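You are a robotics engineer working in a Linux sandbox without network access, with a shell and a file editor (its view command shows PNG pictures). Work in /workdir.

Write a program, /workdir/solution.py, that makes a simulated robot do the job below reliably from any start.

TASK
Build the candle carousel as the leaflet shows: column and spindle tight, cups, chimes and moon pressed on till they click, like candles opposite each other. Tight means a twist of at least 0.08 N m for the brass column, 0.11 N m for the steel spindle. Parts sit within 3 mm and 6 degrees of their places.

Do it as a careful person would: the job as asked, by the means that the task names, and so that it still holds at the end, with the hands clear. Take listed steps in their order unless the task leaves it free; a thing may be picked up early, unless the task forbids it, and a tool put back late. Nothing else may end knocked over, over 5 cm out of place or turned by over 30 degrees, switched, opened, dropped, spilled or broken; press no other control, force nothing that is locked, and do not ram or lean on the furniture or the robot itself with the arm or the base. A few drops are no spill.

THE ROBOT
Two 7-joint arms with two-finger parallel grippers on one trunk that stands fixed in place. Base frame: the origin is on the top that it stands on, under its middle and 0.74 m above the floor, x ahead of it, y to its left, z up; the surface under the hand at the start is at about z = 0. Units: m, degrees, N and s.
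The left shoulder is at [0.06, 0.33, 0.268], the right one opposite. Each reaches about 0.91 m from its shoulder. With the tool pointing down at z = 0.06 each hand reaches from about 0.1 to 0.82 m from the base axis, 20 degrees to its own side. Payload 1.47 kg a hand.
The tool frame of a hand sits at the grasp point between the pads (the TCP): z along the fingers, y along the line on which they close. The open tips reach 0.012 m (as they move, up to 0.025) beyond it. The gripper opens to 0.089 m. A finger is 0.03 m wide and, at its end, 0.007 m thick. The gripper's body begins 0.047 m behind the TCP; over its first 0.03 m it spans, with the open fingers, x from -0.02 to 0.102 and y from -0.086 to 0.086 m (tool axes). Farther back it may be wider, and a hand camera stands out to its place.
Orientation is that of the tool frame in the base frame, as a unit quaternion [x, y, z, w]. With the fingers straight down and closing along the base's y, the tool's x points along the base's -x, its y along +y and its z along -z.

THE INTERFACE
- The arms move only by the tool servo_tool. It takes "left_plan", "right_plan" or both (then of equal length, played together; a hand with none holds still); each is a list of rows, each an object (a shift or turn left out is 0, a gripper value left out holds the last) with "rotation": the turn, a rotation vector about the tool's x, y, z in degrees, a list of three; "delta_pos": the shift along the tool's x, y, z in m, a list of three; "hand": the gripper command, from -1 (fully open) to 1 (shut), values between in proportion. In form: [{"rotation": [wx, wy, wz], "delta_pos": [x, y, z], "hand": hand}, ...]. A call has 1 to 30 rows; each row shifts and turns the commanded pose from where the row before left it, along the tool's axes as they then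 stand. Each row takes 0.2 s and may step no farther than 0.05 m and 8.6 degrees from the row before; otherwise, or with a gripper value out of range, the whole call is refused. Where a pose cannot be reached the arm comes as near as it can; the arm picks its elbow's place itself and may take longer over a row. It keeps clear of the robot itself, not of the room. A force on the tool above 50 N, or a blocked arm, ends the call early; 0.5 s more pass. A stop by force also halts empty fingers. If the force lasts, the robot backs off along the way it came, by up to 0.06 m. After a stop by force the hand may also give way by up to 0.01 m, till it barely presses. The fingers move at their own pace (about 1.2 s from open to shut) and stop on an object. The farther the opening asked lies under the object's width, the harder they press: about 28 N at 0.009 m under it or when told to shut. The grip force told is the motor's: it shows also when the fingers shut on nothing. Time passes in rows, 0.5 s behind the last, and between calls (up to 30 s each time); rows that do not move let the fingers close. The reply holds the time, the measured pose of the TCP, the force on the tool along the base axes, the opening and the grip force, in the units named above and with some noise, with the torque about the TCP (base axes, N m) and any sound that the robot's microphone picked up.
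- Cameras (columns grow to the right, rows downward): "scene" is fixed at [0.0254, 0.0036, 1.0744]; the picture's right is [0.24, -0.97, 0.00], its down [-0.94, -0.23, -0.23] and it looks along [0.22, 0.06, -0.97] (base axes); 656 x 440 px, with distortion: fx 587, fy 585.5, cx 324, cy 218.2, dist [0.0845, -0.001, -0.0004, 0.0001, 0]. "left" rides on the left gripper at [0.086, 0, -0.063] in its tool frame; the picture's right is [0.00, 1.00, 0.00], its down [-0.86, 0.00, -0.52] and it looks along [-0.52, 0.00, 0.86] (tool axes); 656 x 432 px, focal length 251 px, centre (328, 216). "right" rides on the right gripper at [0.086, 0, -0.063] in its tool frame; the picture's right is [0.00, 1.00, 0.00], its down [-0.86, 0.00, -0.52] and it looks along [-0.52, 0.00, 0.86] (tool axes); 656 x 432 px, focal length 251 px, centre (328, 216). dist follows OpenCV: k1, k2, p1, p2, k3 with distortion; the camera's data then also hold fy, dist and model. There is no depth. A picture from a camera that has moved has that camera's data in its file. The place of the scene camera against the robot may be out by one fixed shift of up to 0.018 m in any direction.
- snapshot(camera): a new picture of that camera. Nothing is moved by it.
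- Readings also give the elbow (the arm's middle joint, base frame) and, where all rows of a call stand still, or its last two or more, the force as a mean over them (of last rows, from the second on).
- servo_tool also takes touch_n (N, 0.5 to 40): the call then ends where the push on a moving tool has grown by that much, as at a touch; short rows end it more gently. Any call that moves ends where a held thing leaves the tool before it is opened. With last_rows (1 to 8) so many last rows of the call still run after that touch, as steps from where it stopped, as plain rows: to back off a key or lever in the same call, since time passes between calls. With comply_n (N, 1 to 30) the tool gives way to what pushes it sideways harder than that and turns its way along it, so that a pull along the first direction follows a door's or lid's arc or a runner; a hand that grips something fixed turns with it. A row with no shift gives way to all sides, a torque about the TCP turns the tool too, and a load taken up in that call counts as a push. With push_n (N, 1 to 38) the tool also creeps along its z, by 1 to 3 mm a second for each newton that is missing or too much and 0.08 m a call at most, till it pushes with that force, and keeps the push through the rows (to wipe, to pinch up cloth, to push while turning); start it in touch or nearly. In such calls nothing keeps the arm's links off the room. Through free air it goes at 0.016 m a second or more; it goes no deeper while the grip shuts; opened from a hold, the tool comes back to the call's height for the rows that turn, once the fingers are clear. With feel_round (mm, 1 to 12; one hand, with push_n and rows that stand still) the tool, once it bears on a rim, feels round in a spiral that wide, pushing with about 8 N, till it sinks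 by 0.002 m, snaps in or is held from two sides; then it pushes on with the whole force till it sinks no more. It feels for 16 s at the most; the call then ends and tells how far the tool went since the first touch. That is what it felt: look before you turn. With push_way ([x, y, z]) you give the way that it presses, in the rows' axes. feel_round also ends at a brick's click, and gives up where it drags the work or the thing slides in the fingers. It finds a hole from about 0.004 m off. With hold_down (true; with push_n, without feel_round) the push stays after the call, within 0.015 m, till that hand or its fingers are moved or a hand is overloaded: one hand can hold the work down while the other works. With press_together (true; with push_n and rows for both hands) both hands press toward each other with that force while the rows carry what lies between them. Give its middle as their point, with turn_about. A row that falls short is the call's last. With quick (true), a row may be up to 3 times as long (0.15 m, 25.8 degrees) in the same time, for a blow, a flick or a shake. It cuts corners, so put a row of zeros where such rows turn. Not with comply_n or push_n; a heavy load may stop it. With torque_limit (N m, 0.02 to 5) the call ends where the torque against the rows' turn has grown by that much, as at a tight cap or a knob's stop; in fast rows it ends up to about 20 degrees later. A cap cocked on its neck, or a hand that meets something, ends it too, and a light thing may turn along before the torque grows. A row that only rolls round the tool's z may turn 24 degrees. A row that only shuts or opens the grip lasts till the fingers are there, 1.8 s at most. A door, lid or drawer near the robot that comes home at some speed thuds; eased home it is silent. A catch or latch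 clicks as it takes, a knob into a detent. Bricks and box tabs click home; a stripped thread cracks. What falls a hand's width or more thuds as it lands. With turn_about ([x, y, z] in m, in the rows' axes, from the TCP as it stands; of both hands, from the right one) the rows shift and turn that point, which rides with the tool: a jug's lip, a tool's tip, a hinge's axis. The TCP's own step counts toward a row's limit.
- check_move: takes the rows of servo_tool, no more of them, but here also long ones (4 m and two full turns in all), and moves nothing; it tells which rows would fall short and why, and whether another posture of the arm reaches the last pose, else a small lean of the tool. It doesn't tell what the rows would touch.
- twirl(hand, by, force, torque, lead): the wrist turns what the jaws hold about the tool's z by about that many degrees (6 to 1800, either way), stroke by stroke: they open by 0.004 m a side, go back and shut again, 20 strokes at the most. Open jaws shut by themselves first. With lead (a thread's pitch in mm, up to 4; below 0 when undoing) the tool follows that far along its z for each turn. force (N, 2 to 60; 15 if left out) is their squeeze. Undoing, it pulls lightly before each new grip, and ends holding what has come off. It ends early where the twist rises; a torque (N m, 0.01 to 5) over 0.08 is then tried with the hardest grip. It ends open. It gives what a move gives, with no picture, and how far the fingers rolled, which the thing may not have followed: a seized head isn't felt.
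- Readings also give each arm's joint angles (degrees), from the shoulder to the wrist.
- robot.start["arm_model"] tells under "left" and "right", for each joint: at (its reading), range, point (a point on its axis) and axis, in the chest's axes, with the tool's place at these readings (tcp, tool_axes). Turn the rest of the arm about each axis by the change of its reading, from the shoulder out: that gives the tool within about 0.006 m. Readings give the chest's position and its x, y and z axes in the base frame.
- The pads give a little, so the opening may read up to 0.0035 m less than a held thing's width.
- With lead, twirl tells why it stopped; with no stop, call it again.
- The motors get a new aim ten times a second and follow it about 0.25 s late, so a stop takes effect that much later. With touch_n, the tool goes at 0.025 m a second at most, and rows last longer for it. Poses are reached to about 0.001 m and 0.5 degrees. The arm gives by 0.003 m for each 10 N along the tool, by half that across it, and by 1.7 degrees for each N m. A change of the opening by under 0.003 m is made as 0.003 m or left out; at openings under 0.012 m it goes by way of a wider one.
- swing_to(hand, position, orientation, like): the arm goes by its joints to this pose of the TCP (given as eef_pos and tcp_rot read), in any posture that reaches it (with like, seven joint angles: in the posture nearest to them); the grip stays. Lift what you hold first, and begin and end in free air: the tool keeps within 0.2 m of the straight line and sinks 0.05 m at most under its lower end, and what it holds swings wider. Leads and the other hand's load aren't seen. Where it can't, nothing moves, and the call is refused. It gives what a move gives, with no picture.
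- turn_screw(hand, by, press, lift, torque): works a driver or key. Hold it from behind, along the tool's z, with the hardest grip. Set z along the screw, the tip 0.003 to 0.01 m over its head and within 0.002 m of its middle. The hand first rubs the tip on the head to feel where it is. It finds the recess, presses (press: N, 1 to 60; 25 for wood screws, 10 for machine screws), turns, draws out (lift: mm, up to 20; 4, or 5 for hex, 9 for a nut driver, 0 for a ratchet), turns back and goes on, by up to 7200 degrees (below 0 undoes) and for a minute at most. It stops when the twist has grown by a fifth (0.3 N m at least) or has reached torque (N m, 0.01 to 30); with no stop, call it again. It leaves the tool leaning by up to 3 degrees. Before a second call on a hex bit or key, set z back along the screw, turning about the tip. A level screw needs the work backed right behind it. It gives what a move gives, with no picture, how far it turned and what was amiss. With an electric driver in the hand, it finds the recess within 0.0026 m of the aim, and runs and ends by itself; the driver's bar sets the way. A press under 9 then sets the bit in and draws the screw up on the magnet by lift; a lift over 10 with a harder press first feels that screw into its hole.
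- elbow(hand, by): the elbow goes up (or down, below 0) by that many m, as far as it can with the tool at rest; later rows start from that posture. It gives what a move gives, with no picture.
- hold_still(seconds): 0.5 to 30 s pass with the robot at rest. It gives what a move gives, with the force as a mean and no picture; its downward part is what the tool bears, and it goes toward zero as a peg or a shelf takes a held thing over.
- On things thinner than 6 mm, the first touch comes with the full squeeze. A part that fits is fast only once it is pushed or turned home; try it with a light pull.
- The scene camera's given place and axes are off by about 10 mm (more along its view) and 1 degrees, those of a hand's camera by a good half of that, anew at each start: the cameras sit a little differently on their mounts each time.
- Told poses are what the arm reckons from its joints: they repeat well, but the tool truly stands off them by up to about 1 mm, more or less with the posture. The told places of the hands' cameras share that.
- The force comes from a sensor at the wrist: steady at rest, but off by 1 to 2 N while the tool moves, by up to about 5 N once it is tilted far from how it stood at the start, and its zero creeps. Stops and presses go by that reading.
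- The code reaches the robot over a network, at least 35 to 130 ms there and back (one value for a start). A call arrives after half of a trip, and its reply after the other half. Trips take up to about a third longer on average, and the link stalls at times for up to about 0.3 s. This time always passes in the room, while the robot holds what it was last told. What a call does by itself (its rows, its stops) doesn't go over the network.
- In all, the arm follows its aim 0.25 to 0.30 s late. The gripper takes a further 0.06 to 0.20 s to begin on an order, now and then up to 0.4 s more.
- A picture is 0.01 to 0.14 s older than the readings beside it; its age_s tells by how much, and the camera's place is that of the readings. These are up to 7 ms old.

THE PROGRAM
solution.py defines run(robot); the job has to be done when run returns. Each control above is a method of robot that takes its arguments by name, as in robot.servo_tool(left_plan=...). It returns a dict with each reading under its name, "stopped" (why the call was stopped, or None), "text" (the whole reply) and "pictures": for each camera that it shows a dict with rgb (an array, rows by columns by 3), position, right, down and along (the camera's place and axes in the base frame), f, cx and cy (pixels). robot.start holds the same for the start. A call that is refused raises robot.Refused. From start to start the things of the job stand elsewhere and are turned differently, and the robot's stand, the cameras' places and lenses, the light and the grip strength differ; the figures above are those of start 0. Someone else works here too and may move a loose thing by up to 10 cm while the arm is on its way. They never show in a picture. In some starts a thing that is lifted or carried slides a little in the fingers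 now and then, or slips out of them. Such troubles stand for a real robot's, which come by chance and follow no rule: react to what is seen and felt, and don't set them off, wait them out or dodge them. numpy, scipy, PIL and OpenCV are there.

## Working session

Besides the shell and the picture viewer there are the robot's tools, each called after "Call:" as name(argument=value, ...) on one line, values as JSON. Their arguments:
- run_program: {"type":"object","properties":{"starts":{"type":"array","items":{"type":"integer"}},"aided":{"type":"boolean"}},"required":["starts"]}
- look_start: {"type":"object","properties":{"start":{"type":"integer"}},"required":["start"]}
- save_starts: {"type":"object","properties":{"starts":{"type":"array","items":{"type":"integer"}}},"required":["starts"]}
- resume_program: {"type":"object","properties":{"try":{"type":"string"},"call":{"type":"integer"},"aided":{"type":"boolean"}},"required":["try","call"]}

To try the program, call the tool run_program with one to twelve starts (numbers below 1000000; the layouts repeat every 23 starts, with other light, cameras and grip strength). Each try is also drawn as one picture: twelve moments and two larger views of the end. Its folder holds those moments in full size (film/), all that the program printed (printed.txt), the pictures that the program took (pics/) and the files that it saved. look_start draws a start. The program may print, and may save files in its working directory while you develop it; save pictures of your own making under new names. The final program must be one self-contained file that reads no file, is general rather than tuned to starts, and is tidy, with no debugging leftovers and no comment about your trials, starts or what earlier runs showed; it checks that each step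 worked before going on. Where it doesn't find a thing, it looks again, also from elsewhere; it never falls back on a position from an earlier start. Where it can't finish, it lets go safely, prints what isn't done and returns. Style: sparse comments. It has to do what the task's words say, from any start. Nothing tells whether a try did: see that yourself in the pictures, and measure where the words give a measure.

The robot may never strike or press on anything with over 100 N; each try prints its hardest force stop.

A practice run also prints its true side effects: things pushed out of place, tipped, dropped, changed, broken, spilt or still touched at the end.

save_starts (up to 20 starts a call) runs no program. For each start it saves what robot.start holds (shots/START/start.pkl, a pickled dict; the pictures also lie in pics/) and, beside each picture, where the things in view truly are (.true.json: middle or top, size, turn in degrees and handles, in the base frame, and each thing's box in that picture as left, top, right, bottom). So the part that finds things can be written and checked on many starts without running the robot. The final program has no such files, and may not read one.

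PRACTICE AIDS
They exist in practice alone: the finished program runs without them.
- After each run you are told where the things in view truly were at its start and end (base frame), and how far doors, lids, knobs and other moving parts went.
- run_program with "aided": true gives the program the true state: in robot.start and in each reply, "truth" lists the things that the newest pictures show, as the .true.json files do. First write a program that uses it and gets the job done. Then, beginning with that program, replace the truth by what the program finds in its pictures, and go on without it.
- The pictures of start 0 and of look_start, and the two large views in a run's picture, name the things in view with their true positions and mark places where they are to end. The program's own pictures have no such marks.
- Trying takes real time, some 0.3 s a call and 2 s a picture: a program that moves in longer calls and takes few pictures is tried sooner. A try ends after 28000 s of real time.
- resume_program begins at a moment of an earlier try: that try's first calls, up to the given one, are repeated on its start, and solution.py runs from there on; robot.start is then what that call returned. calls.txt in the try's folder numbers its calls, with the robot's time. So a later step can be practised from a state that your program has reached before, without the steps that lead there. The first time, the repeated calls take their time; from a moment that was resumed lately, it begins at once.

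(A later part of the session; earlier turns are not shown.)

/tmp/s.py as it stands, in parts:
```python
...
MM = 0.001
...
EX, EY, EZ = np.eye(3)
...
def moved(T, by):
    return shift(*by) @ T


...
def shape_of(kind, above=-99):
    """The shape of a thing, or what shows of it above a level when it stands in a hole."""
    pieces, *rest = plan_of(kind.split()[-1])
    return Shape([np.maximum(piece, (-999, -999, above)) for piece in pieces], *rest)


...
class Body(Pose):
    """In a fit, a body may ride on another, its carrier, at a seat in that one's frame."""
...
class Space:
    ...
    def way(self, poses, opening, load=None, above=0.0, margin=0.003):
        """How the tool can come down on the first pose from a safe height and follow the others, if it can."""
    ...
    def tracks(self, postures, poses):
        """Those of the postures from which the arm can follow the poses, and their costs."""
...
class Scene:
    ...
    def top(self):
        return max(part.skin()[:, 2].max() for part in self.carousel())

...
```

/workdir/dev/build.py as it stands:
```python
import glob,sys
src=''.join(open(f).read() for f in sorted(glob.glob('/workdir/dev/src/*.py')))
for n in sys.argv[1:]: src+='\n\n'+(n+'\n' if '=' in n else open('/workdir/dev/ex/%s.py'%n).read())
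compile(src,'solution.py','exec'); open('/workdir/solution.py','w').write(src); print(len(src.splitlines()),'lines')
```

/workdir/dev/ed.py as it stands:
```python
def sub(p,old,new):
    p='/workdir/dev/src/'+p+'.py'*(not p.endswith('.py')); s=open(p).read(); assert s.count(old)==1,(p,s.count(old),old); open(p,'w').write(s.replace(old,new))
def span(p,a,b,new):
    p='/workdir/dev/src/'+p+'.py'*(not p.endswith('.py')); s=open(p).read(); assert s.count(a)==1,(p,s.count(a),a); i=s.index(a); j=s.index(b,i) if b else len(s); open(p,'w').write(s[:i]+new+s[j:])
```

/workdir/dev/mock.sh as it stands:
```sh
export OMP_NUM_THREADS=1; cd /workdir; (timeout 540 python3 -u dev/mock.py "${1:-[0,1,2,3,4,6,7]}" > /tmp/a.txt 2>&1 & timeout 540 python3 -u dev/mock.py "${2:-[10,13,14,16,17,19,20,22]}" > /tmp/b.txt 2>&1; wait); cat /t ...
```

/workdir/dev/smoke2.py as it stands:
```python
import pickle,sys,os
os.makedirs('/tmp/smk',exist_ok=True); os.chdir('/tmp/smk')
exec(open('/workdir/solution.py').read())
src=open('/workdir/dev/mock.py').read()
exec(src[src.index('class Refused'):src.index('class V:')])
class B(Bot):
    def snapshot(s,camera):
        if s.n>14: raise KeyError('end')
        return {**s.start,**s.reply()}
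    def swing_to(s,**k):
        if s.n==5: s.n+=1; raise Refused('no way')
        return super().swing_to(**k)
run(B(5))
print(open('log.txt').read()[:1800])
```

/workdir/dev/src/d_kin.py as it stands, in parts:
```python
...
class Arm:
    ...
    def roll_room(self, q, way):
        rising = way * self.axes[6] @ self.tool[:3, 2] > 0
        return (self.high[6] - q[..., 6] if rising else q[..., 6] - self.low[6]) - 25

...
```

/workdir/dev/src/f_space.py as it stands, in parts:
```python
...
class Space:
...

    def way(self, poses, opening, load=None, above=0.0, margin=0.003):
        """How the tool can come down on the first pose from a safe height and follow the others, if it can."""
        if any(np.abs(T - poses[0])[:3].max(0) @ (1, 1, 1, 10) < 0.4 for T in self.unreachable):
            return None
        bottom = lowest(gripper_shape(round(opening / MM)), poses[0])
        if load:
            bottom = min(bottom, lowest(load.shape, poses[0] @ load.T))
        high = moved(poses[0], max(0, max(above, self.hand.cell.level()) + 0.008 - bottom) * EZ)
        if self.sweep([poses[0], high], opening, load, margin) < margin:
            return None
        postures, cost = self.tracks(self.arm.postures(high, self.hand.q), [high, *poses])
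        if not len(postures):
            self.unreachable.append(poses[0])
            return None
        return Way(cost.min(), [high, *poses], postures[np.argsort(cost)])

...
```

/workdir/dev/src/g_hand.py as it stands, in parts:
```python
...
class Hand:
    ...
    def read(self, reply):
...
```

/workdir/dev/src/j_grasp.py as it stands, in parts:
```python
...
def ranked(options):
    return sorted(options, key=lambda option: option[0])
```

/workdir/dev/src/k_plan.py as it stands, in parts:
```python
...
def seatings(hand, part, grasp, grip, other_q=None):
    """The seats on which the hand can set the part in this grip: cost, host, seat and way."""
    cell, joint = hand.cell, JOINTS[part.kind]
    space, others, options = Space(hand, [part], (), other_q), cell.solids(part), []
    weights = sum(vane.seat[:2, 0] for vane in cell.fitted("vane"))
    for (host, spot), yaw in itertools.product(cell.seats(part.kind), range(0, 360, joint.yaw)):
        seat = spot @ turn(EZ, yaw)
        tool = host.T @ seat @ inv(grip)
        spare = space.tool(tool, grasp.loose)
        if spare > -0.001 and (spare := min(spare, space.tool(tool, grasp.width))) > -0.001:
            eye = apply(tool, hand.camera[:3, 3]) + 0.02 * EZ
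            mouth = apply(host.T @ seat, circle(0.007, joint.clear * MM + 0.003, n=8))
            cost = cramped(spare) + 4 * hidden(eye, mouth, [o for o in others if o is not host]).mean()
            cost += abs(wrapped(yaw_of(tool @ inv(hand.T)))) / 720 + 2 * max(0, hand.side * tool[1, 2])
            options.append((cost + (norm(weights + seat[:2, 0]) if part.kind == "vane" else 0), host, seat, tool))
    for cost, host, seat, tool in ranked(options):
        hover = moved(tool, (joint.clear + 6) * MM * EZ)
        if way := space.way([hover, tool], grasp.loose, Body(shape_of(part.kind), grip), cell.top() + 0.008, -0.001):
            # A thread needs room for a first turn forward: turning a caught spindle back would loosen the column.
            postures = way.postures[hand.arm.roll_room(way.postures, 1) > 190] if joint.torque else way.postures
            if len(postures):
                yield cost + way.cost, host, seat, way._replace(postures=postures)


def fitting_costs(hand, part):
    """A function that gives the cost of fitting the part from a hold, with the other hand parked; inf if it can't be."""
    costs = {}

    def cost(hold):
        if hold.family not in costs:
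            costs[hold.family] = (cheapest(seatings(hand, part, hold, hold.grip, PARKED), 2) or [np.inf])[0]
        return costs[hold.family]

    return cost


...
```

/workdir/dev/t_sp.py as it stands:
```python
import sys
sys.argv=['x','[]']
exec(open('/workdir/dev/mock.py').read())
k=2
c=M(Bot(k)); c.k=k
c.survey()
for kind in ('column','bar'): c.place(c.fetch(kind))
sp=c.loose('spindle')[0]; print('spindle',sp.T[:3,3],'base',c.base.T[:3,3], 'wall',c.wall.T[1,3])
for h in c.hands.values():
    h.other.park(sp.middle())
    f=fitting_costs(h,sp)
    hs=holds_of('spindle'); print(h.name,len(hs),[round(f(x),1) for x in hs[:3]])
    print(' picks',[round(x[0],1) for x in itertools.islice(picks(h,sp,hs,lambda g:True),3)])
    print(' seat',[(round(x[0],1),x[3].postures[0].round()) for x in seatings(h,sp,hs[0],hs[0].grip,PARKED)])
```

```bash
cd /workdir && cat > /tmp/e.py <<'EOF'
exec(open('/workdir/dev/ed.py').read())
span('k_plan','''    for cost, host, seat, tool in ranked(options):
        hover''','''def fitting_costs''','''    # A thread needs room for a first turn forward, since turning a caught spindle back would loosen the column.
    roll, load = 190 if joint.torque else -np.inf, Body(shape_of(part.kind), grip)
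    for cost, host, seat, tool in ranked(options):
        hover = moved(tool, (joint.clear + 6) * MM * EZ)
        if way := space.way([hover, tool], grasp.loose, load, cell.top() + 0.008, -0.001, roll):
            yield cost + way.cost, host, seat, way


''')
sub('f_space','above=0.0, margin=0.003):','above=0.0, margin=0.003, roll=-np.inf):')
sub('f_space','''        postures, cost = self.tracks(self.arm.postures(high, self.hand.q), [high, *poses])
''','''        postures = self.arm.postures(high, self.hand.q)
        postures, cost = self.tracks(postures[self.arm.roll_room(postures, 1) > roll], [high, *poses])
''')
EOF
python3 /tmp/e.py; python3 dev/t_sp.py | cut -c1-900
mv dev/src dev/src_new; cp -r dev/keep/src_038 dev/src; bash dev/mock.sh "[2,4]" "[1]"; rm -r dev/src; mv dev/src_new dev/src
```

```text
spindle [ 0.42 -0.46  0.02] base [ 0.34 -0.08  0.  ] wall 0.5
left 48 [np.float64(0.2), np.float64(0.2), np.float64(0.2)]
 picks []
 seat [(np.float64(0.2), array([ 87.,  10., -32., 117.,   6.,  55., 155.])), (np.float64(0.2), array([ 56.,   8.,  -0., 117.,   0.,  55., 130.])), (np.float64(0.4), array([ 52.,   8.,   4., 117.,  -1.,  55., 100.])), (np.float64(3.2), array([ 30.,  46.,  49.,  75., 146., -75.,  63.])), (np.float64(0.6), array([ 52.,   8.,   4., 117.,  -1.,  55.,  70.])), (np.float64(3.2), array([  82.,   46.,  -49.,   75., -145.,  -75.,   46.])), (np.float64(0.7), array([ 52.,   8.,   4., 117.,  -1.,  55.,  40.])), (np.float64(3.2), array([  82.,   46.,  -49.,   75., -145.,  -75.,   76.])), (np.float64(3.8), array([  86.,   50.,  -59.,   75., -138.,  -77.,  162.])), (np.float64(3.2), array([  82.,   46.,  -49.,   75., -145.,  -75.,  106.])), (np.float64(3.3), array([  82.,   46.,  -49.,   75., -145.,  -75.,  136.]))]
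right 48 [np.float64(1.2), np.float64(1.2), np.float64(1.2)]
 picks []
 seat [(np.float64(1.5), array([ 110.,  -34.,  -63.,  140.,  -34.,   61., -154.])), (np.float64(1.2), array([  57.,  -15.,  -14.,  142.,   -5.,   53., -148.])), (np.float64(2.7), array([  92.,   23.,  -63.,  111., -156.,  -60.,  -55.])), (np.float64(1.1), array([  57.,  -15.,  -14.,  142.,   -5.,   53., -118.])), (np.float64(2.9), array([  92.,   23.,  -63.,  111., -156.,  -60.,  -85.])), (np.float64(1.0), array([ 57., -15., -14., 142.,  -5.,  53., -88.])), (np.float64(2.9), array([ -8.,  23.,  63., 111., 156., -60., -67.])), (np.float64(0.9), array([ 57., -15., -14., 142.,  -5.,  53., -58.])), (np.float64(3.0), array([ -8.,  23.,  63., 111., 156., -60., -97.])), (np.float64(0.9), array([  6., -18.,  35., 142.,  13.,  54., -41.])), (np.float64(3.2), array([  -8.,   23.,   63.,  111.,  156.,  -60., -127.])), (np.float64(3.5), array([  -8.,   23.,   63.,  111.,  156.,  -60., -157.]))]
     13 Trouble: the spindle lies where it can't be grasped.
      1 2 bar/r6(-5.8)  | t 497 calls 244 cpu 41
      1 4 bar/r3 .. hub/r van/r0 HO[ 38 -21  13] van/l0 van/r0(0.4) van/r0(0.4) van/r1(0.3) HO[ 37 -22  12] moo/l  | t 1187 calls 752 cpu 20
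      1 Trouble: the vane has to be laid down anew.
      1 1 bar/r0 .. hub/r van/r1 van/r0 van/r1(0.3) van/r0(0.4) DOWN([ 34. -22.   3.] tilt 105) HO[ 38 -21  13] van/l0(0.4) HO[ 37 -22  12] moo/l  | t 1210 calls 771 cpu 23
```

```bash
cd /workdir && cat > /tmp/e.py <<'EOF'
exec(open('/workdir/dev/ed.py').read())
span('k_plan','''    # A thread needs room''','''def fitting_costs''','''    load = Body(shape_of(part.kind), grip)
    for cost, host, seat, tool in ranked(options):
        hover = moved(tool, (joint.clear + 6) * MM * EZ)
        if way := space.way([hover, tool], grasp.loose, load, cell.top() + 0.008, -0.001, joint.torque > 0):
            yield cost + way.cost, host, seat, way


''')
sub('f_space','margin=0.003, roll=-np.inf):','margin=0.003, screwing=False):')
sub('f_space','''        postures, cost = self.tracks(postures[self.arm.roll_room(postures, 1) > roll], [high, *poses])
''','''        if screwing:  # The wrist comes wound back, since turning a caught spindle backward would loosen the column.
            postures = postures[(self.arm.roll_room(postures, 1) > 190) & (postures[:, 5] > 0)]
        postures, cost = self.tracks(postures, [high, *poses])
''')
EOF
python3 /tmp/e.py; bash dev/mock.sh "[0,20,13,3,6,7,14]" "[10,1,4,16,17,19,22]"
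```

```text
      1 Trouble: the vane has to be laid down anew.
      1 0 bar/r0 .. hub/r HO[ 38 -21  13] van/l0 van/r1 van/r0(0.4) van/r1(0.3) DOWN([ 26. -20.   3.] tilt 89) HO[ 37 -20  13] van/l1(0.3) HO[ 29 -21  11] moo/l  | t 1272 calls 804 cpu 26
      1 Trouble: the bar has to be laid down anew.
      1 20 DOWN([20. -6.  1.] tilt 0) bar/r0 .. hub/r van/r2 HO[ 29 -20  19] van/l1 van/r0(0.4) van/r0(0.4) HO[ 38 -21  26] van/l0(0.4) HO[ 37 -22  24] moo/l  | t 1277 calls 800 cpu 29
      1 13 HO[ 38 -21  13] bar/l0 .. hub/r van/r0 van/r1 van/r0(0.4) van/r0(0.4) HO[ 38 -21  18] van/l0(0.4) HO[ 37 -22  16] moo/l  | t 1163 calls 750 cpu 25
      1 Trouble: the vane has to be laid down anew.
      1 3 bar/r3 .. hub/r van/r1 van/r1 van/r0(0.4) van/r1(0.3) DOWN([ 32. -20.   3.] tilt 128) HO[ 30 -21  13] van/l0(0.4) HO[ 37 -22  12] moo/l  | t 1181 calls 752 cpu 26
      1 Trouble: the vane has to be laid down anew.
     13 Trouble: the moon lies where it can't be grasped.
      1 6 bar/r0 .. hub/r van/r1 DOWN([ 32. -22.   4.] tilt 128) van/r0 HO[ 30 -20  13] van/l0(0.4) van/r0(0.4) van/r1(0.3)  | t 1459 calls 879 cpu 109
      1 7 bar/r4 .. hub/r van/r0 HO[ 30 -20  13] van/l0 van/r1(0.3) van/r1(0.3) van/r0(0.4) HO[ 37 -22  12] moo/l  | t 1192 calls 743 cpu 21
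     13 Trouble: the spindle lies where it can't be grasped.
      1 14 bar/l5  | t 441 calls 236 cpu 41
      1 10 bar/r0 .. hub/r van/r2 van/r3 van/r1(0.3) van/r1(0.3) HO[ 37 -20  19] van/l1(0.3) HO[ 37 -21  11] moo/l  | t 1136 calls 741 cpu 22
      1 Trouble: the vane has to be laid down anew.
      1 1 bar/r3 .. hub/r van/r1 van/r0 van/r1(0.3) van/r0(0.4) DOWN([ 34. -22.   3.] tilt 105) HO[ 38 -21  13] van/l0(0.4) HO[ 37 -22  12] moo/l  | t 1203 calls 771 cpu 24
      1 4 bar/r3 .. hub/r van/r0 HO[ 38 -21  13] van/l0 van/r0(0.4) van/r0(0.4) van/r1(0.3) HO[ 37 -22  12] moo/l  | t 1176 calls 746 cpu 26
      1 16 bar/r0 spi/r roll293 .. hub/r HO[ 30 -21  13] van/l0 van/r1 van/r0(0.4) van/r0(0.4) van/r1(0.3) HO[ 29 -21  11] moo/l  | t 1178 calls 746 cpu 29
     13 Trouble: the spindle lies where it can't be grasped.
      1 17 bar/r3  | t 411 calls 232 cpu 43
      1 Trouble: the vane has to be laid down anew.
      1 19 bar/r3 .. hub/r DOWN([34. 26.  3.] tilt 27) van/r1 van/l1 van/r0(0.4) van/r1(0.3) van/r1(0.3) HO[ 37 -21  11] moo/l  | t 1186 calls 750 cpu 24
      1 22 bar/r4 .. hub/r van/r2 van/r1 van/r1(0.3) van/r0(0.4) van/r1(0.3) HO[ 37 -22  12] moo/l  | t 1104 calls 715 cpu 20
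```

```bash
cd /workdir && mv dev/src dev/src_new; cp -r dev/keep/src_038 dev/src; bash dev/mock.sh "[14,17]" "[6]"; rm -r dev/src; mv dev/src_new dev/src; cp -r dev/src dev/keep/src_043; python3 dev/build.py pk dbg "CAP=5400" "MOST=14"; python3 dev/smoke2.py 2>&1 | tail -3; df -h /workdir | tail -1; du -sh runs
```

```text
     13 Trouble: the spindle lies where it can't be grasped.
      1 14 bar/l5  | t 459 calls 242 cpu 42
     13 Trouble: the spindle lies where it can't be grasped.
      1 17 bar/r3  | t 442 calls 243 cpu 44
      1 Trouble: the vane has to be laid down anew.
     13 Trouble: the moon lies where it can't be grasped.
      1 6 bar/r0 .. hub/r van/r1 DOWN([ 32. -22.   4.] tilt 114) van/r0 HO[ 38 -20  13] van/l0(0.4) van/r0(0.4) van/r1(0.3)  | t 1471 calls 871 cpu 106
2623 lines
#11 t0   . swing r [ 330.7 -235.7  215.6] F [0. 0. 0.] Mz 0.00 o 88.7 q [ 19 -37   0 151   0  65 119] off 0
#12 t0   . snap right
#13 t0   . swing r [ 304.3 -270.   215.6] F [0. 0. 0.] Mz 0.00 o 88.7 q [  38  -49  -20  156  -16  
/dev/vda        252G   21G   62G  25% /
19G	runs
```

Call:
run_program(starts=[71,120,73,75,83,86,77,78,79,80,81,84], aided=true)

```text
start 71: the program ran to its end; ended at 1481 s after 1006 calls; force stops 0; side effects: none; picture: runs/043_start71/film.png
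truly, at the start (base frame, m): carousel base middle [0.335, -0.08, 0.013], turned 13.0 degrees; purple spell candle middle [0.244, 0.282, 0.054], turned -87.0 degrees; white spell candle middle [0.314, 0.285, 0.054], turned -87.0 degrees; purple spell candle middle [0.384, 0.289, 0.054], turned -87.0 degrees; white spell candle middle [0.454, 0.292, 0.054], turned -87.0 degrees; bell bar middle [0.197, -0.24, 0.01], turned 64.0 degrees; rotor hub middle [0.402, -0.253, 0.035], turned 66.0 degrees; rotor vane middle [0.302, -0.423, 0.02], turned -90.0 degrees; rotor vane middle [0.36, -0.423, 0.02], turned -90.0 degrees; rotor vane middle [0.418, -0.423, 0.02], turned -90.0 degrees; rotor vane middle [0.476, -0.423, 0.02], turned -90.0 degrees; candle cup middle [0.248, 0.207, 0.032], turned -87.0 degrees; candle cup middle [0.318, 0.21, 0.032], turned -87.0 degrees; candle cup middle [0.388, 0.214, 0.032], turned -87.0 degrees; candle cup middle [0.458, 0.217, 0.032], turned -87.0 degrees; brass column middle [0.427, 0.136, 0.058], turned -87.0 degrees
truly, at the end (base frame, m): carousel base middle [0.335, -0.08, 0.013], turned 13.0 degrees; purple spell candle middle [0.305, -0.13, 0.077], turned 159.0 degrees; white spell candle middle [0.384, -0.111, 0.077], turned -158.0 degrees; purple spell candle middle [0.366, -0.031, 0.077], turned 177.0 degrees; white spell candle middle [0.286, -0.05, 0.077], turned -4.0 degrees; bell bar middle [0.335, -0.08, 0.099], turned 12.0 degrees; rotor hub middle [0.335, -0.08, 0.175], turned 66.0 degrees; rotor vane middle [0.371, -0.04, 0.177], turned 48.0 degrees; rotor vane middle [0.283, -0.092, 0.179], turned -168.0 degrees; rotor vane middle [0.384, -0.102, 0.176], turned -24.0 degrees; rotor vane middle [0.309,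 -0.034, 0.178], turned 120.0 degrees; rotor vane middle [0.33, -0.133, 0.177], turned -96.0 degrees; candle cup middle [0.304, -0.129, 0.028], turned -83.0 degrees; candle cup middle [0.365, -0.031, 0.028], turned -15.0 degrees; candle cup middle [0.286, -0.05, 0.028], turned -115.0 degrees; candle cup middle [0.384, -0.111, 0.028], turned 68.0 degrees
The carousel is built.
end: unfitted 0 calls 991 t 1481 wall 2011 cpu 85

start 120: the program ran to its end; ended at 1691 s after 1081 calls; force stops 0; side effects: none; picture: runs/043_start120/film.png
truly, at the start (base frame, m): carousel base middle [0.351, -0.058, 0.013], turned -169.0 degrees; purple spell candle middle [0.255, 0.266, 0.054], turned -90.0 degrees; white spell candle middle [0.325, 0.266, 0.054], turned -90.0 degrees; purple spell candle middle [0.395, 0.266, 0.054], turned -90.0 degrees; white spell candle middle [0.465, 0.266, 0.054], turned -90.0 degrees; bell bar middle [0.196, -0.278, 0.009], turned 86.0 degrees; rotor hub middle [0.411, -0.341, 0.035], turned 169.0 degrees; rotor vane middle [0.094, -0.447, 0.01], turned -65.0 degrees; rotor vane middle [0.302, -0.423, 0.02], turned -90.0 degrees; rotor vane middle [0.36, -0.423, 0.02], turned -90.0 degrees; rotor vane middle [0.418, -0.423, 0.02], turned -90.0 degrees; rotor vane middle [0.437, -0.241, 0.014], turned -159.0 degrees; candle cup middle [0.255, 0.191, 0.032], turned -90.0 degrees; candle cup middle [0.325, 0.191, 0.032], turned -90.0 degrees; candle cup middle [0.395, 0.191, 0.032], turned -90.0 degrees; candle cup middle [0.465, 0.191, 0.032], turned -90.0 degrees
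truly, at the end (base frame, m): carousel base middle [0.351, -0.058, 0.013], turned -169.0 degrees; purple spell candle middle [0.302, -0.026, 0.077], turned 175.0 degrees; white spell candle middle [0.318, -0.106, 0.077], turned -168.0 degrees; purple spell candle middle [0.399, -0.09, 0.077], turned -43.0 degrees; white spell candle middle [0.383, -0.009, 0.077], turned -110.0 degrees; bell bar middle [0.35, -0.057, 0.099], turned -78.0 degrees; rotor hub middle [0.351, -0.058, 0.175], turned -172.0 degrees; rotor vane middle [0.299, -0.049, 0.18], turned 170.0 degrees; rotor vane middle [0.399, -0.035, 0.176], turned 26.0 degrees; rotor vane middle [0.326, -0.105, 0.177], turned -118.0 degrees; rotor vane middle [0.388, -0.096, 0.175], turned -46.0 degrees; rotor vane middle [0.343, -0.005, 0.179], turned 98.0 degrees; candle cup middle [0.302, -0.025, 0.028], turned 166.0 degrees; candle cup middle [0.383, -0.009, 0.028], turned 2.0 degrees; candle cup middle [0.399, -0.09, 0.028], turned -4.0 degrees; candle cup middle [0.318, -0.106, 0.028], turned -130.0 degrees
Trouble: the bar isn't in the hand as it was.
The carousel is built.
end: unfitted 0 calls 1072 t 1691 wall 2200 cpu 102

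start 73: the program ran to its end; ended at 1664 s after 1052 calls; force stops 0; side effects: none; picture: runs/043_start73/film.png
truly, at the start (base frame, m): carousel base middle [0.295, 0.047, 0.013], turned 4.0 degrees; white spell candle middle [0.275, 0.416, 0.054], turned -90.0 degrees; purple spell candle middle [0.345, 0.416, 0.054], turned -90.0 degrees; white spell candle middle [0.415, 0.416, 0.054], turned -90.0 degrees; bell bar middle [0.135, -0.083, 0.02], turned -42.0 degrees; rotor hub middle [0.355, -0.134, 0.035], turned -90.0 degrees; rotor vane middle [0.018, -0.204, 0.01], turned 161.0 degrees; rotor vane middle [0.252, -0.273, 0.02], turned -90.0 degrees; rotor vane middle [0.31, -0.273, 0.02], turned -90.0 degrees; rotor vane middle [0.368, -0.273, 0.02], turned -90.0 degrees; rotor vane middle [0.455, -0.267, 0.014], turned -144.0 degrees; candle cup middle [0.205, 0.341, 0.032], turned -90.0 degrees; candle cup middle [0.275, 0.341, 0.032], turned -90.0 degrees; candle cup middle [0.345, 0.341, 0.032], turned -90.0 degrees; candle cup middle [0.415, 0.341, 0.032], turned -90.0 degrees; brass column middle [0.38, 0.261, 0.058], turned -90.0 degrees
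truly, at the end (base frame, m): carousel base middle [0.295, 0.047, 0.013], turned 3.0 degrees; purple spell candle middle [0.333, 0.09, 0.077], turned 22.0 degrees; white spell candle middle [0.339, 0.008, 0.077], turned 167.0 degrees; purple spell candle middle [0.257, 0.003, 0.077], turned 174.0 degrees; white spell candle middle [0.251, 0.085, 0.077], turned -137.0 degrees; bell bar middle [0.295, 0.047, 0.099], turned -176.0 degrees; rotor hub middle [0.295, 0.047, 0.175], turned -82.0 degrees; rotor vane middle [0.334, 0.084, 0.177], turned 44.0 degrees; rotor vane middle [0.342, 0.022, 0.177], turned -28.0 degrees; rotor vane middle [0.242, 0.039, 0.178], turned -172.0 degrees; rotor vane middle [0.272, 0.095, 0.178], turned 116.0 degrees; rotor vane middle [0.286, -0.006, 0.177], turned -100.0 degrees; candle cup middle [0.256, 0.003, 0.028], turned 149.0 degrees; candle cup middle [0.338, 0.008, 0.028], turned 164.0 degrees; candle cup middle [0.333, 0.09, 0.028], turned -31.0 degrees; candle cup middle [0.252, 0.085, 0.028], turned 99.0 degrees
Trouble: the cup isn't where it was.
Trouble: the cup has to be laid down anew.
The carousel is built.
end: unfitted 0 calls 1041 t 1664 wall 2205 cpu 119

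start 75: the program ran to its end; ended at 1661 s after 1077 calls; force stops 0; side effects: none; picture: runs/043_start75/film.png
truly, at the start (base frame, m): carousel base middle [0.336, 0.032, 0.013], turned 53.0 degrees; purple spell candle middle [0.248, 0.372, 0.054], turned -90.0 degrees; white spell candle middle [0.318, 0.371, 0.054], turned -90.0 degrees; purple spell candle middle [0.388, 0.371, 0.054], turned -90.0 degrees; white spell candle middle [0.458, 0.37, 0.054], turned -90.0 degrees; bell bar middle [0.25, -0.199, 0.028], turned -90.0 degrees; rotor hub middle [0.447, -0.123, 0.027], turned -130.0 degrees; rotor vane middle [0.101, -0.246, 0.01], turned -15.0 degrees; rotor vane middle [0.246, -0.352, 0.018], turned 108.0 degrees; rotor vane middle [0.36, -0.323, 0.02], turned -90.0 degrees; rotor vane middle [0.418, -0.323, 0.02], turned -90.0 degrees; rotor vane middle [0.476, -0.323, 0.02], turned -90.0 degrees; candle cup middle [0.247, 0.297, 0.032], turned -90.0 degrees; candle cup middle [0.317, 0.296, 0.032], turned -90.0 degrees; candle cup middle [0.387, 0.296, 0.032], turned -90.0 degrees; candle cup middle [0.457, 0.295, 0.032], turned -90.0 degrees
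truly, at the end (base frame, m): carousel base middle [0.336, 0.032, 0.013], turned 53.0 degrees; purple spell candle middle [0.278, 0.024, 0.077], turned -172.0 degrees; white spell candle middle [0.328, 0.089, 0.077], turned -9.0 degrees; purple spell candle middle [0.394, 0.04, 0.077], turned -152.0 degrees; white spell candle middle [0.344, -0.026, 0.077], turned -149.0 degrees; bell bar middle [0.336, 0.032, 0.099], turned -37.0 degrees; rotor hub middle [0.336, 0.032, 0.175], turned -108.0 degrees; rotor vane middle [0.368, -0.011, 0.177], turned -54.0 degrees; rotor vane middle [0.336, 0.085, 0.177], turned 90.0 degrees; rotor vane middle [0.286, 0.049, 0.179], turned 162.0 degrees; rotor vane middle [0.387, 0.048, 0.176], turned 18.0 degrees; rotor vane middle [0.305, -0.011, 0.178], turned -126.0 degrees; candle cup middle [0.393, 0.04, 0.028], turned 48.0 degrees; candle cup middle [0.279, 0.023, 0.028], turned 170.0 degrees; candle cup middle [0.328, 0.089, 0.028], turned -12.0 degrees; candle cup middle [0.344, -0.026, 0.028], turned -89.0 degrees
Trouble: the vane has to be laid down anew.
The carousel is built.
end: unfitted 0 calls 1061 t 1661 wall 2152 cpu 115

start 83: the program ran to its end; ended at 1600 s after 1019 calls; force stops 0; side effects: none; picture: runs/043_start83/film.png
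truly, at the start (base frame, m): carousel base middle [0.368, -0.093, 0.013], turned -36.0 degrees; purple spell candle middle [0.247, 0.276, 0.054], turned -88.0 degrees; white spell candle middle [0.317, 0.278, 0.054], turned -88.0 degrees; purple spell candle middle [0.387, 0.28, 0.054], turned -88.0 degrees; white spell candle middle [0.457, 0.282, 0.054], turned -88.0 degrees; bell bar middle [0.197, -0.236, 0.01], turned 76.0 degrees; rotor hub middle [0.471, -0.323, 0.035], turned 71.0 degrees; rotor vane middle [0.128, -0.477, 0.01], turned -141.0 degrees; rotor vane middle [0.302, -0.423, 0.02], turned -90.0 degrees; rotor vane middle [0.36, -0.423, 0.02], turned -90.0 degrees; rotor vane middle [0.418, -0.423, 0.02], turned -90.0 degrees; rotor vane middle [0.476, -0.423, 0.02], turned -90.0 degrees; candle cup middle [0.25, 0.201, 0.032], turned -88.0 degrees; candle cup middle [0.32, 0.203, 0.032], turned -88.0 degrees; candle cup middle [0.389, 0.205, 0.032], turned -88.0 degrees; candle cup middle [0.459, 0.207, 0.032], turned -88.0 degrees
truly, at the end (base frame, m): carousel base middle [0.368, -0.093, 0.013], turned -36.0 degrees; purple spell candle middle [0.377, -0.15, 0.077], turned -160.0 degrees; white spell candle middle [0.426, -0.084, 0.077], turned -124.0 degrees; purple spell candle middle [0.36, -0.035, 0.077], turned -172.0 degrees; white spell candle middle [0.311, -0.101, 0.077], turned 36.0 degrees; bell bar middle [0.369, -0.093, 0.099], turned 53.0 degrees; rotor hub middle [0.369, -0.093, 0.175], turned 85.0 degrees; rotor vane middle [0.39, -0.044, 0.176], turned 67.0 degrees; rotor vane middle [0.323, -0.12, 0.179], turned -149.0 degrees; rotor vane middle [0.422, -0.097, 0.176], turned -5.0 degrees; rotor vane middle [0.329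, -0.057, 0.178], turned 139.0 degrees; rotor vane middle [0.381, -0.144, 0.178], turned -77.0 degrees; candle cup middle [0.377, -0.15, 0.028], turned -38.0 degrees; candle cup middle [0.311, -0.101, 0.028], turned 153.0 degrees; candle cup middle [0.36, -0.035, 0.028], turned -154.0 degrees; candle cup middle [0.426, -0.084, 0.028], turned 33.0 degrees
Trouble: the moon has to be laid down anew.
The carousel is built.
end: unfitted 0 calls 1016 t 1600 wall 2198 cpu 102

start 86: the program ran to its end; ended at 1549 s after 995 calls; force stops 0; side effects: none; picture: runs/043_start86/film.png
truly, at the start (base frame, m): carousel base middle [0.362, -0.086, 0.013], turned -86.0 degrees; purple spell candle middle [0.255, 0.266, 0.054], turned -90.0 degrees; white spell candle middle [0.325, 0.266, 0.054], turned -90.0 degrees; purple spell candle middle [0.395, 0.266, 0.054], turned -90.0 degrees; white spell candle middle [0.465, 0.266, 0.054], turned -90.0 degrees; bell bar middle [0.173, -0.276, 0.01], turned 58.0 degrees; rotor hub middle [0.47, -0.222, 0.027], turned 14.0 degrees; rotor vane middle [0.233, -0.393, 0.014], turned 16.0 degrees; rotor vane middle [0.104, -0.465, 0.01], turned -5.0 degrees; rotor vane middle [0.487, -0.345, 0.014], turned -174.0 degrees; rotor vane middle [0.418, -0.423, 0.02], turned -90.0 degrees; rotor vane middle [0.476, -0.423, 0.02], turned -90.0 degrees; candle cup middle [0.255, 0.191, 0.032], turned -90.0 degrees; candle cup middle [0.325, 0.191, 0.032], turned -90.0 degrees; candle cup middle [0.395, 0.191, 0.032], turned -90.0 degrees; candle cup middle [0.465, 0.191, 0.032], turned -90.0 degrees
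truly, at the end (base frame, m): carousel base middle [0.362, -0.086, 0.013], turned -86.0 degrees; purple spell candle middle [0.324, -0.13, 0.077], turned 175.0 degrees; white spell candle middle [0.319, -0.047, 0.077], turned 16.0 degrees; purple spell candle middle [0.4, -0.042, 0.077], turned -171.0 degrees; white spell candle middle [0.405, -0.124, 0.077], turned -19.0 degrees; bell bar middle [0.362, -0.086, 0.099], turned 3.0 degrees; rotor hub middle [0.362, -0.086, 0.175], turned 16.0 degrees; rotor vane middle [0.32, -0.053, 0.179], turned 142.0 degrees; rotor vane middle [0.381, -0.036, 0.179], turned 70.0 degrees; rotor vane middle [0.377, -0.137, 0.176], turned -74.0 degrees; rotor vane middle [0.318, -0.116, 0.177], turned -146.0 degrees; rotor vane middle [0.415, -0.088, 0.176], turned -2.0 degrees; candle cup middle [0.4, -0.042, 0.028], turned -17.0 degrees; candle cup middle [0.324, -0.129, 0.028], turned -52.0 degrees; candle cup middle [0.405, -0.124, 0.028], turned 159.0 degrees; candle cup middle [0.318, -0.047, 0.028], turned -125.0 degrees
The carousel is built.
end: unfitted 0 calls 994 t 1549 wall 2087 cpu 84

start 77: the program ran to its end; ended at 1856 s after 1159 calls; force stops 0; side effects: none; picture: runs/043_start77/film.png
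truly, at the start (base frame, m): carousel base middle [0.288, -0.128, 0.013], turned 89.0 degrees; purple spell candle middle [0.255, 0.266, 0.054], turned -90.0 degrees; white spell candle middle [0.325, 0.266, 0.054], turned -90.0 degrees; purple spell candle middle [0.395, 0.266, 0.054], turned -90.0 degrees; white spell candle middle [0.465, 0.266, 0.054], turned -90.0 degrees; bell bar middle [0.217, -0.325, 0.028], turned -115.0 degrees; rotor hub middle [0.389, -0.263, 0.035], turned 54.0 degrees; rotor vane middle [0.244, -0.423, 0.02], turned -90.0 degrees; rotor vane middle [0.119, -0.431, 0.01], turned -173.0 degrees; rotor vane middle [0.36, -0.423, 0.02], turned -90.0 degrees; rotor vane middle [0.418, -0.423, 0.02], turned -90.0 degrees; rotor vane middle [0.476, -0.423, 0.02], turned -90.0 degrees; candle cup middle [0.255, 0.191, 0.032], turned -90.0 degrees; candle cup middle [0.325, 0.191, 0.032], turned -90.0 degrees; candle cup middle [0.395, 0.191, 0.032], turned -90.0 degrees; candle cup middle [0.465, 0.191, 0.032], turned -90.0 degrees
truly, at the end (base frame, m): carousel base middle [0.288, -0.128, 0.013], turned 89.0 degrees; purple spell candle middle [0.246, -0.168, 0.077], turned -163.0 degrees; white spell candle middle [0.328, -0.17, 0.077], turned -116.0 degrees; purple spell candle middle [0.33, -0.088, 0.077], turned -25.0 degrees; white spell candle middle [0.248, -0.086, 0.077], turned -124.0 degrees; bell bar middle [0.288, -0.128, 0.099], turned 179.0 degrees; rotor hub middle [0.288, -0.128, 0.175], turned 57.0 degrees; rotor vane middle [0.333, -0.157, 0.176], turned -33.0 degrees; rotor vane middle [0.329, -0.095, 0.178], turned 40.0 degrees; rotor vane middle [0.235, -0.132, 0.178], turned -177.0 degrees; rotor vane middle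 [0.274, -0.18, 0.177], turned -105.0 degrees; rotor vane middle [0.268, -0.079, 0.179], turned 111.0 degrees; candle cup middle [0.246, -0.168, 0.028], turned -158.0 degrees; candle cup middle [0.328, -0.17, 0.028], turned -69.0 degrees; candle cup middle [0.33, -0.088, 0.028], turned -22.0 degrees; candle cup middle [0.248, -0.086, 0.028], turned 51.0 degrees
Trouble: the vane has to be laid down anew.
The carousel is built.
end: unfitted 0 calls 1158 t 1855 wall 2432 cpu 136

start 78: the program ran to its end; ended at 1526 s after 1032 calls; force stops 0; side effects: none; picture: runs/043_start78/film.png
truly, at the start (base frame, m): carousel base middle [0.319, 0.023, 0.013], turned -144.0 degrees; purple spell candle middle [0.255, 0.366, 0.054], turned -90.0 degrees; white spell candle middle [0.325, 0.366, 0.054], turned -90.0 degrees; purple spell candle middle [0.395, 0.366, 0.054], turned -90.0 degrees; white spell candle middle [0.465, 0.366, 0.054], turned -90.0 degrees; bell bar middle [0.175, -0.2, 0.01], turned 133.0 degrees; rotor hub middle [0.421, -0.198, 0.035], turned -104.0 degrees; rotor vane middle [0.244, -0.323, 0.02], turned -90.0 degrees; rotor vane middle [0.302, -0.323, 0.02], turned -90.0 degrees; rotor vane middle [0.36, -0.323, 0.02], turned -90.0 degrees; rotor vane middle [0.418, -0.323, 0.02], turned -90.0 degrees; rotor vane middle [0.495, -0.374, 0.014], turned 84.0 degrees; candle cup middle [0.255, 0.291, 0.032], turned -90.0 degrees; candle cup middle [0.325, 0.291, 0.032], turned -90.0 degrees; candle cup middle [0.395, 0.291, 0.032], turned -90.0 degrees; candle cup middle [0.465, 0.291, 0.032], turned -90.0 degrees
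truly, at the end (base frame, m): carousel base middle [0.319, 0.023, 0.013], turned -144.0 degrees; purple spell candle middle [0.262, 0.032, 0.077], turned 174.0 degrees; white spell candle middle [0.31, -0.034, 0.077], turned -155.0 degrees; purple spell candle middle [0.377, 0.014, 0.077], turned 178.0 degrees; white spell candle middle [0.329, 0.081, 0.077], turned 174.0 degrees; bell bar middle [0.319, 0.024, 0.099], turned -54.0 degrees; rotor hub middle [0.319, 0.023, 0.175], turned -98.0 degrees; rotor vane middle [0.366, 0.048, 0.176], turned 28.0 degrees; rotor vane middle [0.358, -0.014, 0.175], turned -44.0 degrees; rotor vane middle [0.31, 0.076, 0.179], turned 100.0 degrees; rotor vane middle [0.296, -0.025, 0.178], turned -116.0 degrees; rotor vane middle [0.267, 0.03, 0.18], turned 172.0 degrees; candle cup middle [0.328, 0.08, 0.028], turned 34.0 degrees; candle cup middle [0.376, 0.014, 0.028], turned -12.0 degrees; candle cup middle [0.31, -0.034, 0.028], turned 175.0 degrees; candle cup middle [0.262, 0.033, 0.028], turned -170.0 degrees
Trouble: the column slipped out of the fingers.
Trouble: the chime slipped out of the fingers.
The carousel is built.
end: unfitted 0 calls 1027 t 1526 wall 1937 cpu 87

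start 79: the program ran to its end; ended at 1468 s after 996 calls; force stops 0; side effects: none; picture: runs/043_start79/film.png
truly, at the start (base frame, m): carousel base middle [0.303, -0.074, 0.013], turned 148.0 degrees; purple spell candle middle [0.25, 0.271, 0.054], turned -90.0 degrees; white spell candle middle [0.32, 0.271, 0.054], turned -90.0 degrees; purple spell candle middle [0.39, 0.271, 0.054], turned -90.0 degrees; white spell candle middle [0.46, 0.271, 0.054], turned -90.0 degrees; bell bar middle [0.219, -0.285, 0.028], turned 135.0 degrees; rotor hub middle [0.465, -0.244, 0.035], turned -72.0 degrees; rotor vane middle [0.299, -0.484, 0.013], turned -2.0 degrees; rotor vane middle [0.36, -0.423, 0.02], turned -90.0 degrees; rotor vane middle [0.418, -0.423, 0.02], turned -90.0 degrees; rotor vane middle [0.508, -0.391, 0.014], turned 98.0 degrees; candle cup middle [0.25, 0.196, 0.032], turned -90.0 degrees; candle cup middle [0.32, 0.196, 0.032], turned -90.0 degrees; candle cup middle [0.39, 0.196, 0.032], turned -90.0 degrees; candle cup middle [0.46, 0.196, 0.032], turned -90.0 degrees; brass column middle [0.426, 0.116, 0.058], turned -90.0 degrees
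truly, at the end (base frame, m): carousel base middle [0.303, -0.074, 0.013], turned 148.0 degrees; purple spell candle middle [0.247, -0.087, 0.077], turned 168.0 degrees; white spell candle middle [0.316, -0.13, 0.077], turned 172.0 degrees; purple spell candle middle [0.36, -0.061, 0.077], turned -1.0 degrees; white spell candle middle [0.291, -0.017, 0.077], turned -159.0 degrees; bell bar middle [0.303, -0.074, 0.099], turned 148.0 degrees; rotor hub middle [0.303, -0.074, 0.175], turned -52.0 degrees; rotor vane middle [0.259, -0.044, 0.179], turned 146.0 degrees; rotor vane middle [0.262, -0.107, 0.178], turned -142.0 degrees; rotor vane middle [0.357, -0.072, 0.176], turned 2.0 degrees; rotor vane middle [0.322, -0.124, 0.176], turned -70.0 degrees; rotor vane middle [0.318, -0.023, 0.178], turned 74.0 degrees; candle cup middle [0.316, -0.13, 0.028], turned -125.0 degrees; candle cup middle [0.247, -0.087, 0.028], turned -140.0 degrees; candle cup middle [0.36, -0.061, 0.028], turned 12.0 degrees; candle cup middle [0.29, -0.017, 0.028], turned 23.0 degrees
The carousel is built.
end: unfitted 0 calls 992 t 1468 wall 1941 cpu 79

start 80: the program ran to its end; ended at 1529 s after 988 calls; force stops 0; side effects: none; picture: runs/043_start80/film.png
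truly, at the start (base frame, m): carousel base middle [0.334, 0.047, 0.013], turned -5.0 degrees; purple spell candle middle [0.255, 0.366, 0.054], turned -90.0 degrees; white spell candle middle [0.325, 0.366, 0.054], turned -90.0 degrees; purple spell candle middle [0.395, 0.366, 0.054], turned -90.0 degrees; white spell candle middle [0.465, 0.366, 0.054], turned -90.0 degrees; bell bar middle [0.176, -0.206, 0.01], turned -111.0 degrees; rotor hub middle [0.455, -0.164, 0.035], turned -38.0 degrees; rotor vane middle [0.238, -0.365, 0.018], turned 43.0 degrees; rotor vane middle [0.302, -0.323, 0.02], turned -90.0 degrees; rotor vane middle [0.36, -0.323, 0.02], turned -90.0 degrees; rotor vane middle [0.418, -0.323, 0.02], turned -90.0 degrees; rotor vane middle [0.483, -0.283, 0.018], turned 140.0 degrees; candle cup middle [0.255, 0.291, 0.032], turned -90.0 degrees; candle cup middle [0.325, 0.291, 0.032], turned -90.0 degrees; candle cup middle [0.395, 0.291, 0.032], turned -90.0 degrees; candle cup middle [0.465, 0.291, 0.032], turned -90.0 degrees
truly, at the end (base frame, m): carousel base middle [0.333, 0.048, 0.013], turned -5.0 degrees; purple spell candle middle [0.289, 0.01, 0.077], turned -173.0 degrees; white spell candle middle [0.371, 0.003, 0.077], turned -158.0 degrees; purple spell candle middle [0.378, 0.085, 0.077], turned -159.0 degrees; white spell candle middle [0.296, 0.092, 0.077], turned -77.0 degrees; bell bar middle [0.333, 0.047, 0.099], turned 175.0 degrees; rotor hub middle [0.333, 0.048, 0.175], turned -34.0 degrees; rotor vane middle [0.331, 0.101, 0.177], turned 92.0 degrees; rotor vane middle [0.383, 0.066, 0.178], turned 20.0 degrees; rotor vane middle [0.282, 0.062, 0.177], turned 164.0 degrees; rotor vane middle [0.304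, 0.003, 0.177], turned -124.0 degrees; rotor vane middle [0.366, 0.006, 0.178], turned -52.0 degrees; candle cup middle [0.371, 0.003, 0.028], turned -101.0 degrees; candle cup middle [0.289, 0.01, 0.028], turned -169.0 degrees; candle cup middle [0.296, 0.092, 0.028], turned 11.0 degrees; candle cup middle [0.378, 0.085, 0.028], turned 146.0 degrees
Trouble: the chime isn't where it was.
The carousel is built.
end: unfitted 0 calls 980 t 1529 wall 2007 cpu 79

start 81: the program ran to its end; ended at 1702 s after 1125 calls; force stops 0; side effects: none; picture: runs/043_start81/film.png
truly, at the start (base frame, m): carousel base middle [0.322, -0.081, 0.013], turned 179.0 degrees; purple spell candle middle [0.251, 0.256, 0.054], turned -90.0 degrees; white spell candle middle [0.321, 0.256, 0.054], turned -90.0 degrees; purple spell candle middle [0.391, 0.256, 0.054], turned -90.0 degrees; white spell candle middle [0.461, 0.256, 0.054], turned -90.0 degrees; bell bar middle [0.162, -0.281, 0.01], turned -78.0 degrees; rotor hub middle [0.389, -0.243, 0.035], turned -140.0 degrees; rotor vane middle [0.17, -0.47, 0.01], turned 56.0 degrees; rotor vane middle [0.302, -0.423, 0.02], turned -90.0 degrees; rotor vane middle [0.36, -0.423, 0.02], turned -90.0 degrees; rotor vane middle [0.418, -0.423, 0.02], turned -90.0 degrees; rotor vane middle [0.494, -0.344, 0.014], turned 139.0 degrees; candle cup middle [0.251, 0.181, 0.032], turned -90.0 degrees; candle cup middle [0.321, 0.181, 0.032], turned -90.0 degrees; candle cup middle [0.391, 0.181, 0.032], turned -90.0 degrees; candle cup middle [0.461, 0.181, 0.032], turned -90.0 degrees
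truly, at the end (base frame, m): carousel base middle [0.322, -0.081, 0.013], turned 179.0 degrees; purple spell candle middle [0.281, -0.121, 0.077], turned -176.0 degrees; white spell candle middle [0.363, -0.123, 0.077], turned 179.0 degrees; purple spell candle middle [0.364, -0.041, 0.077], turned -7.0 degrees; white spell candle middle [0.282, -0.039, 0.077], turned -148.0 degrees; bell bar middle [0.322, -0.081, 0.099], turned -1.0 degrees; rotor hub middle [0.322, -0.081, 0.175], turned -131.0 degrees; rotor vane middle [0.344, -0.032, 0.176], turned 67.0 degrees; rotor vane middle [0.376, -0.086, 0.176], turned -5.0 degrees; rotor vane middle [0.283, -0.045, 0.178], turned 139.0 degrees; rotor vane middle [0.277, -0.108, 0.179], turned -149.0 degrees; rotor vane middle [0.334, -0.133, 0.178], turned -77.0 degrees; candle cup middle [0.28, -0.121, 0.028], turned -102.0 degrees; candle cup middle [0.282, -0.039, 0.028], turned -22.0 degrees; candle cup middle [0.362, -0.123, 0.028], turned 160.0 degrees; candle cup middle [0.364, -0.041, 0.028], turned -21.0 degrees
Trouble: the bar slipped out of the fingers.
Trouble: the bar has to be laid down anew.
Trouble: the bar isn't where it was.
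The carousel is built.
end: unfitted 0 calls 1123 t 1702 wall 2224 cpu 113

start 84: the program ran to its end; ended at 1978 s after 1223 calls; force stops 0; side effects: none; picture: runs/043_start84/film.png
truly, at the start (base frame, m): carousel base middle [0.31, 0.022, 0.013], turned -155.0 degrees; purple spell candle middle [0.255, 0.366, 0.054], turned -90.0 degrees; white spell candle middle [0.325, 0.366, 0.054], turned -90.0 degrees; purple spell candle middle [0.395, 0.366, 0.054], turned -90.0 degrees; white spell candle middle [0.465, 0.366, 0.054], turned -90.0 degrees; bell bar middle [0.159, -0.161, 0.01], turned -61.0 degrees; rotor hub middle [0.401, -0.233, 0.035], turned -103.0 degrees; rotor vane middle [0.197, -0.347, 0.01], turned 80.0 degrees; rotor vane middle [0.301, -0.34, 0.02], turned -90.0 degrees; rotor vane middle [0.359, -0.34, 0.02], turned -90.0 degrees; rotor vane middle [0.417, -0.339, 0.02], turned -90.0 degrees; rotor vane middle [0.481, -0.309, 0.018], turned 172.0 degrees; candle cup middle [0.255, 0.291, 0.032], turned -90.0 degrees; candle cup middle [0.325, 0.291, 0.032], turned -90.0 degrees; candle cup middle [0.395, 0.291, 0.032], turned -90.0 degrees; candle cup middle [0.465, 0.291, 0.032], turned -90.0 degrees
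truly, at the end (base frame, m): carousel base middle [0.309, 0.023, 0.013], turned -154.0 degrees; purple spell candle middle [0.328, 0.077, 0.077], turned 47.0 degrees; white spell candle middle [0.364, 0.004, 0.077], turned -159.0 degrees; purple spell candle middle [0.29, -0.032, 0.077], turned -22.0 degrees; white spell candle middle [0.254, 0.042, 0.077], turned -5.0 degrees; bell bar middle [0.309, 0.023, 0.099], turned -154.0 degrees; rotor hub middle [0.309, 0.023, 0.175], turned -88.0 degrees; rotor vane middle [0.291, 0.073, 0.178], turned 110.0 degrees; rotor vane middle [0.354, -0.007, 0.177], turned -34.0 degrees; rotor vane middle [0.295, -0.029, 0.177], turned -106.0 degrees; rotor vane middle [0.351, 0.056, 0.177], turned 38.0 degrees; rotor vane middle [0.256, 0.021, 0.178], turned -178.0 degrees; candle cup middle [0.328, 0.078, 0.028], turned -28.0 degrees; candle cup middle [0.254, 0.042, 0.028], turned 136.0 degrees; candle cup middle [0.364, 0.004, 0.028], turned -30.0 degrees; candle cup middle [0.29, -0.032, 0.028], turned -64.0 degrees
Trouble: the column didn't go in.
Trouble: the cup didn't click.
The carousel is built.
end: unfitted 0 calls 1214 t 1978 wall 2636 cpu 152
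```

```bash
cd /workdir; ls; ls runs | tail -20; grep -l TIGHT runs/043_*/log.txt; grep -n -i "didn't\|trouble\|slip" runs/043_start84/log.txt | head -30
```

```text
dev
pics
runs
shots
solution.py
start0
039_start73
040_start64
040_start82
041_start71
042_start120
042_start71
042_start73
042_start75
043_start120
043_start71
043_start73
043_start75
043_start77
043_start78
043_start79
043_start80
043_start81
043_start83
043_start84
043_start86
243:#163 t282 < place TROUBLE the column didn't go in
244:#163 t282 PRINT Trouble: the column didn't go in.
981:#697 t1149 < insert TROUBLE the cup didn't click
982:#697 t1149 < place TROUBLE the cup didn't click
983:#697 t1149 PRINT Trouble: the cup didn't click.
```

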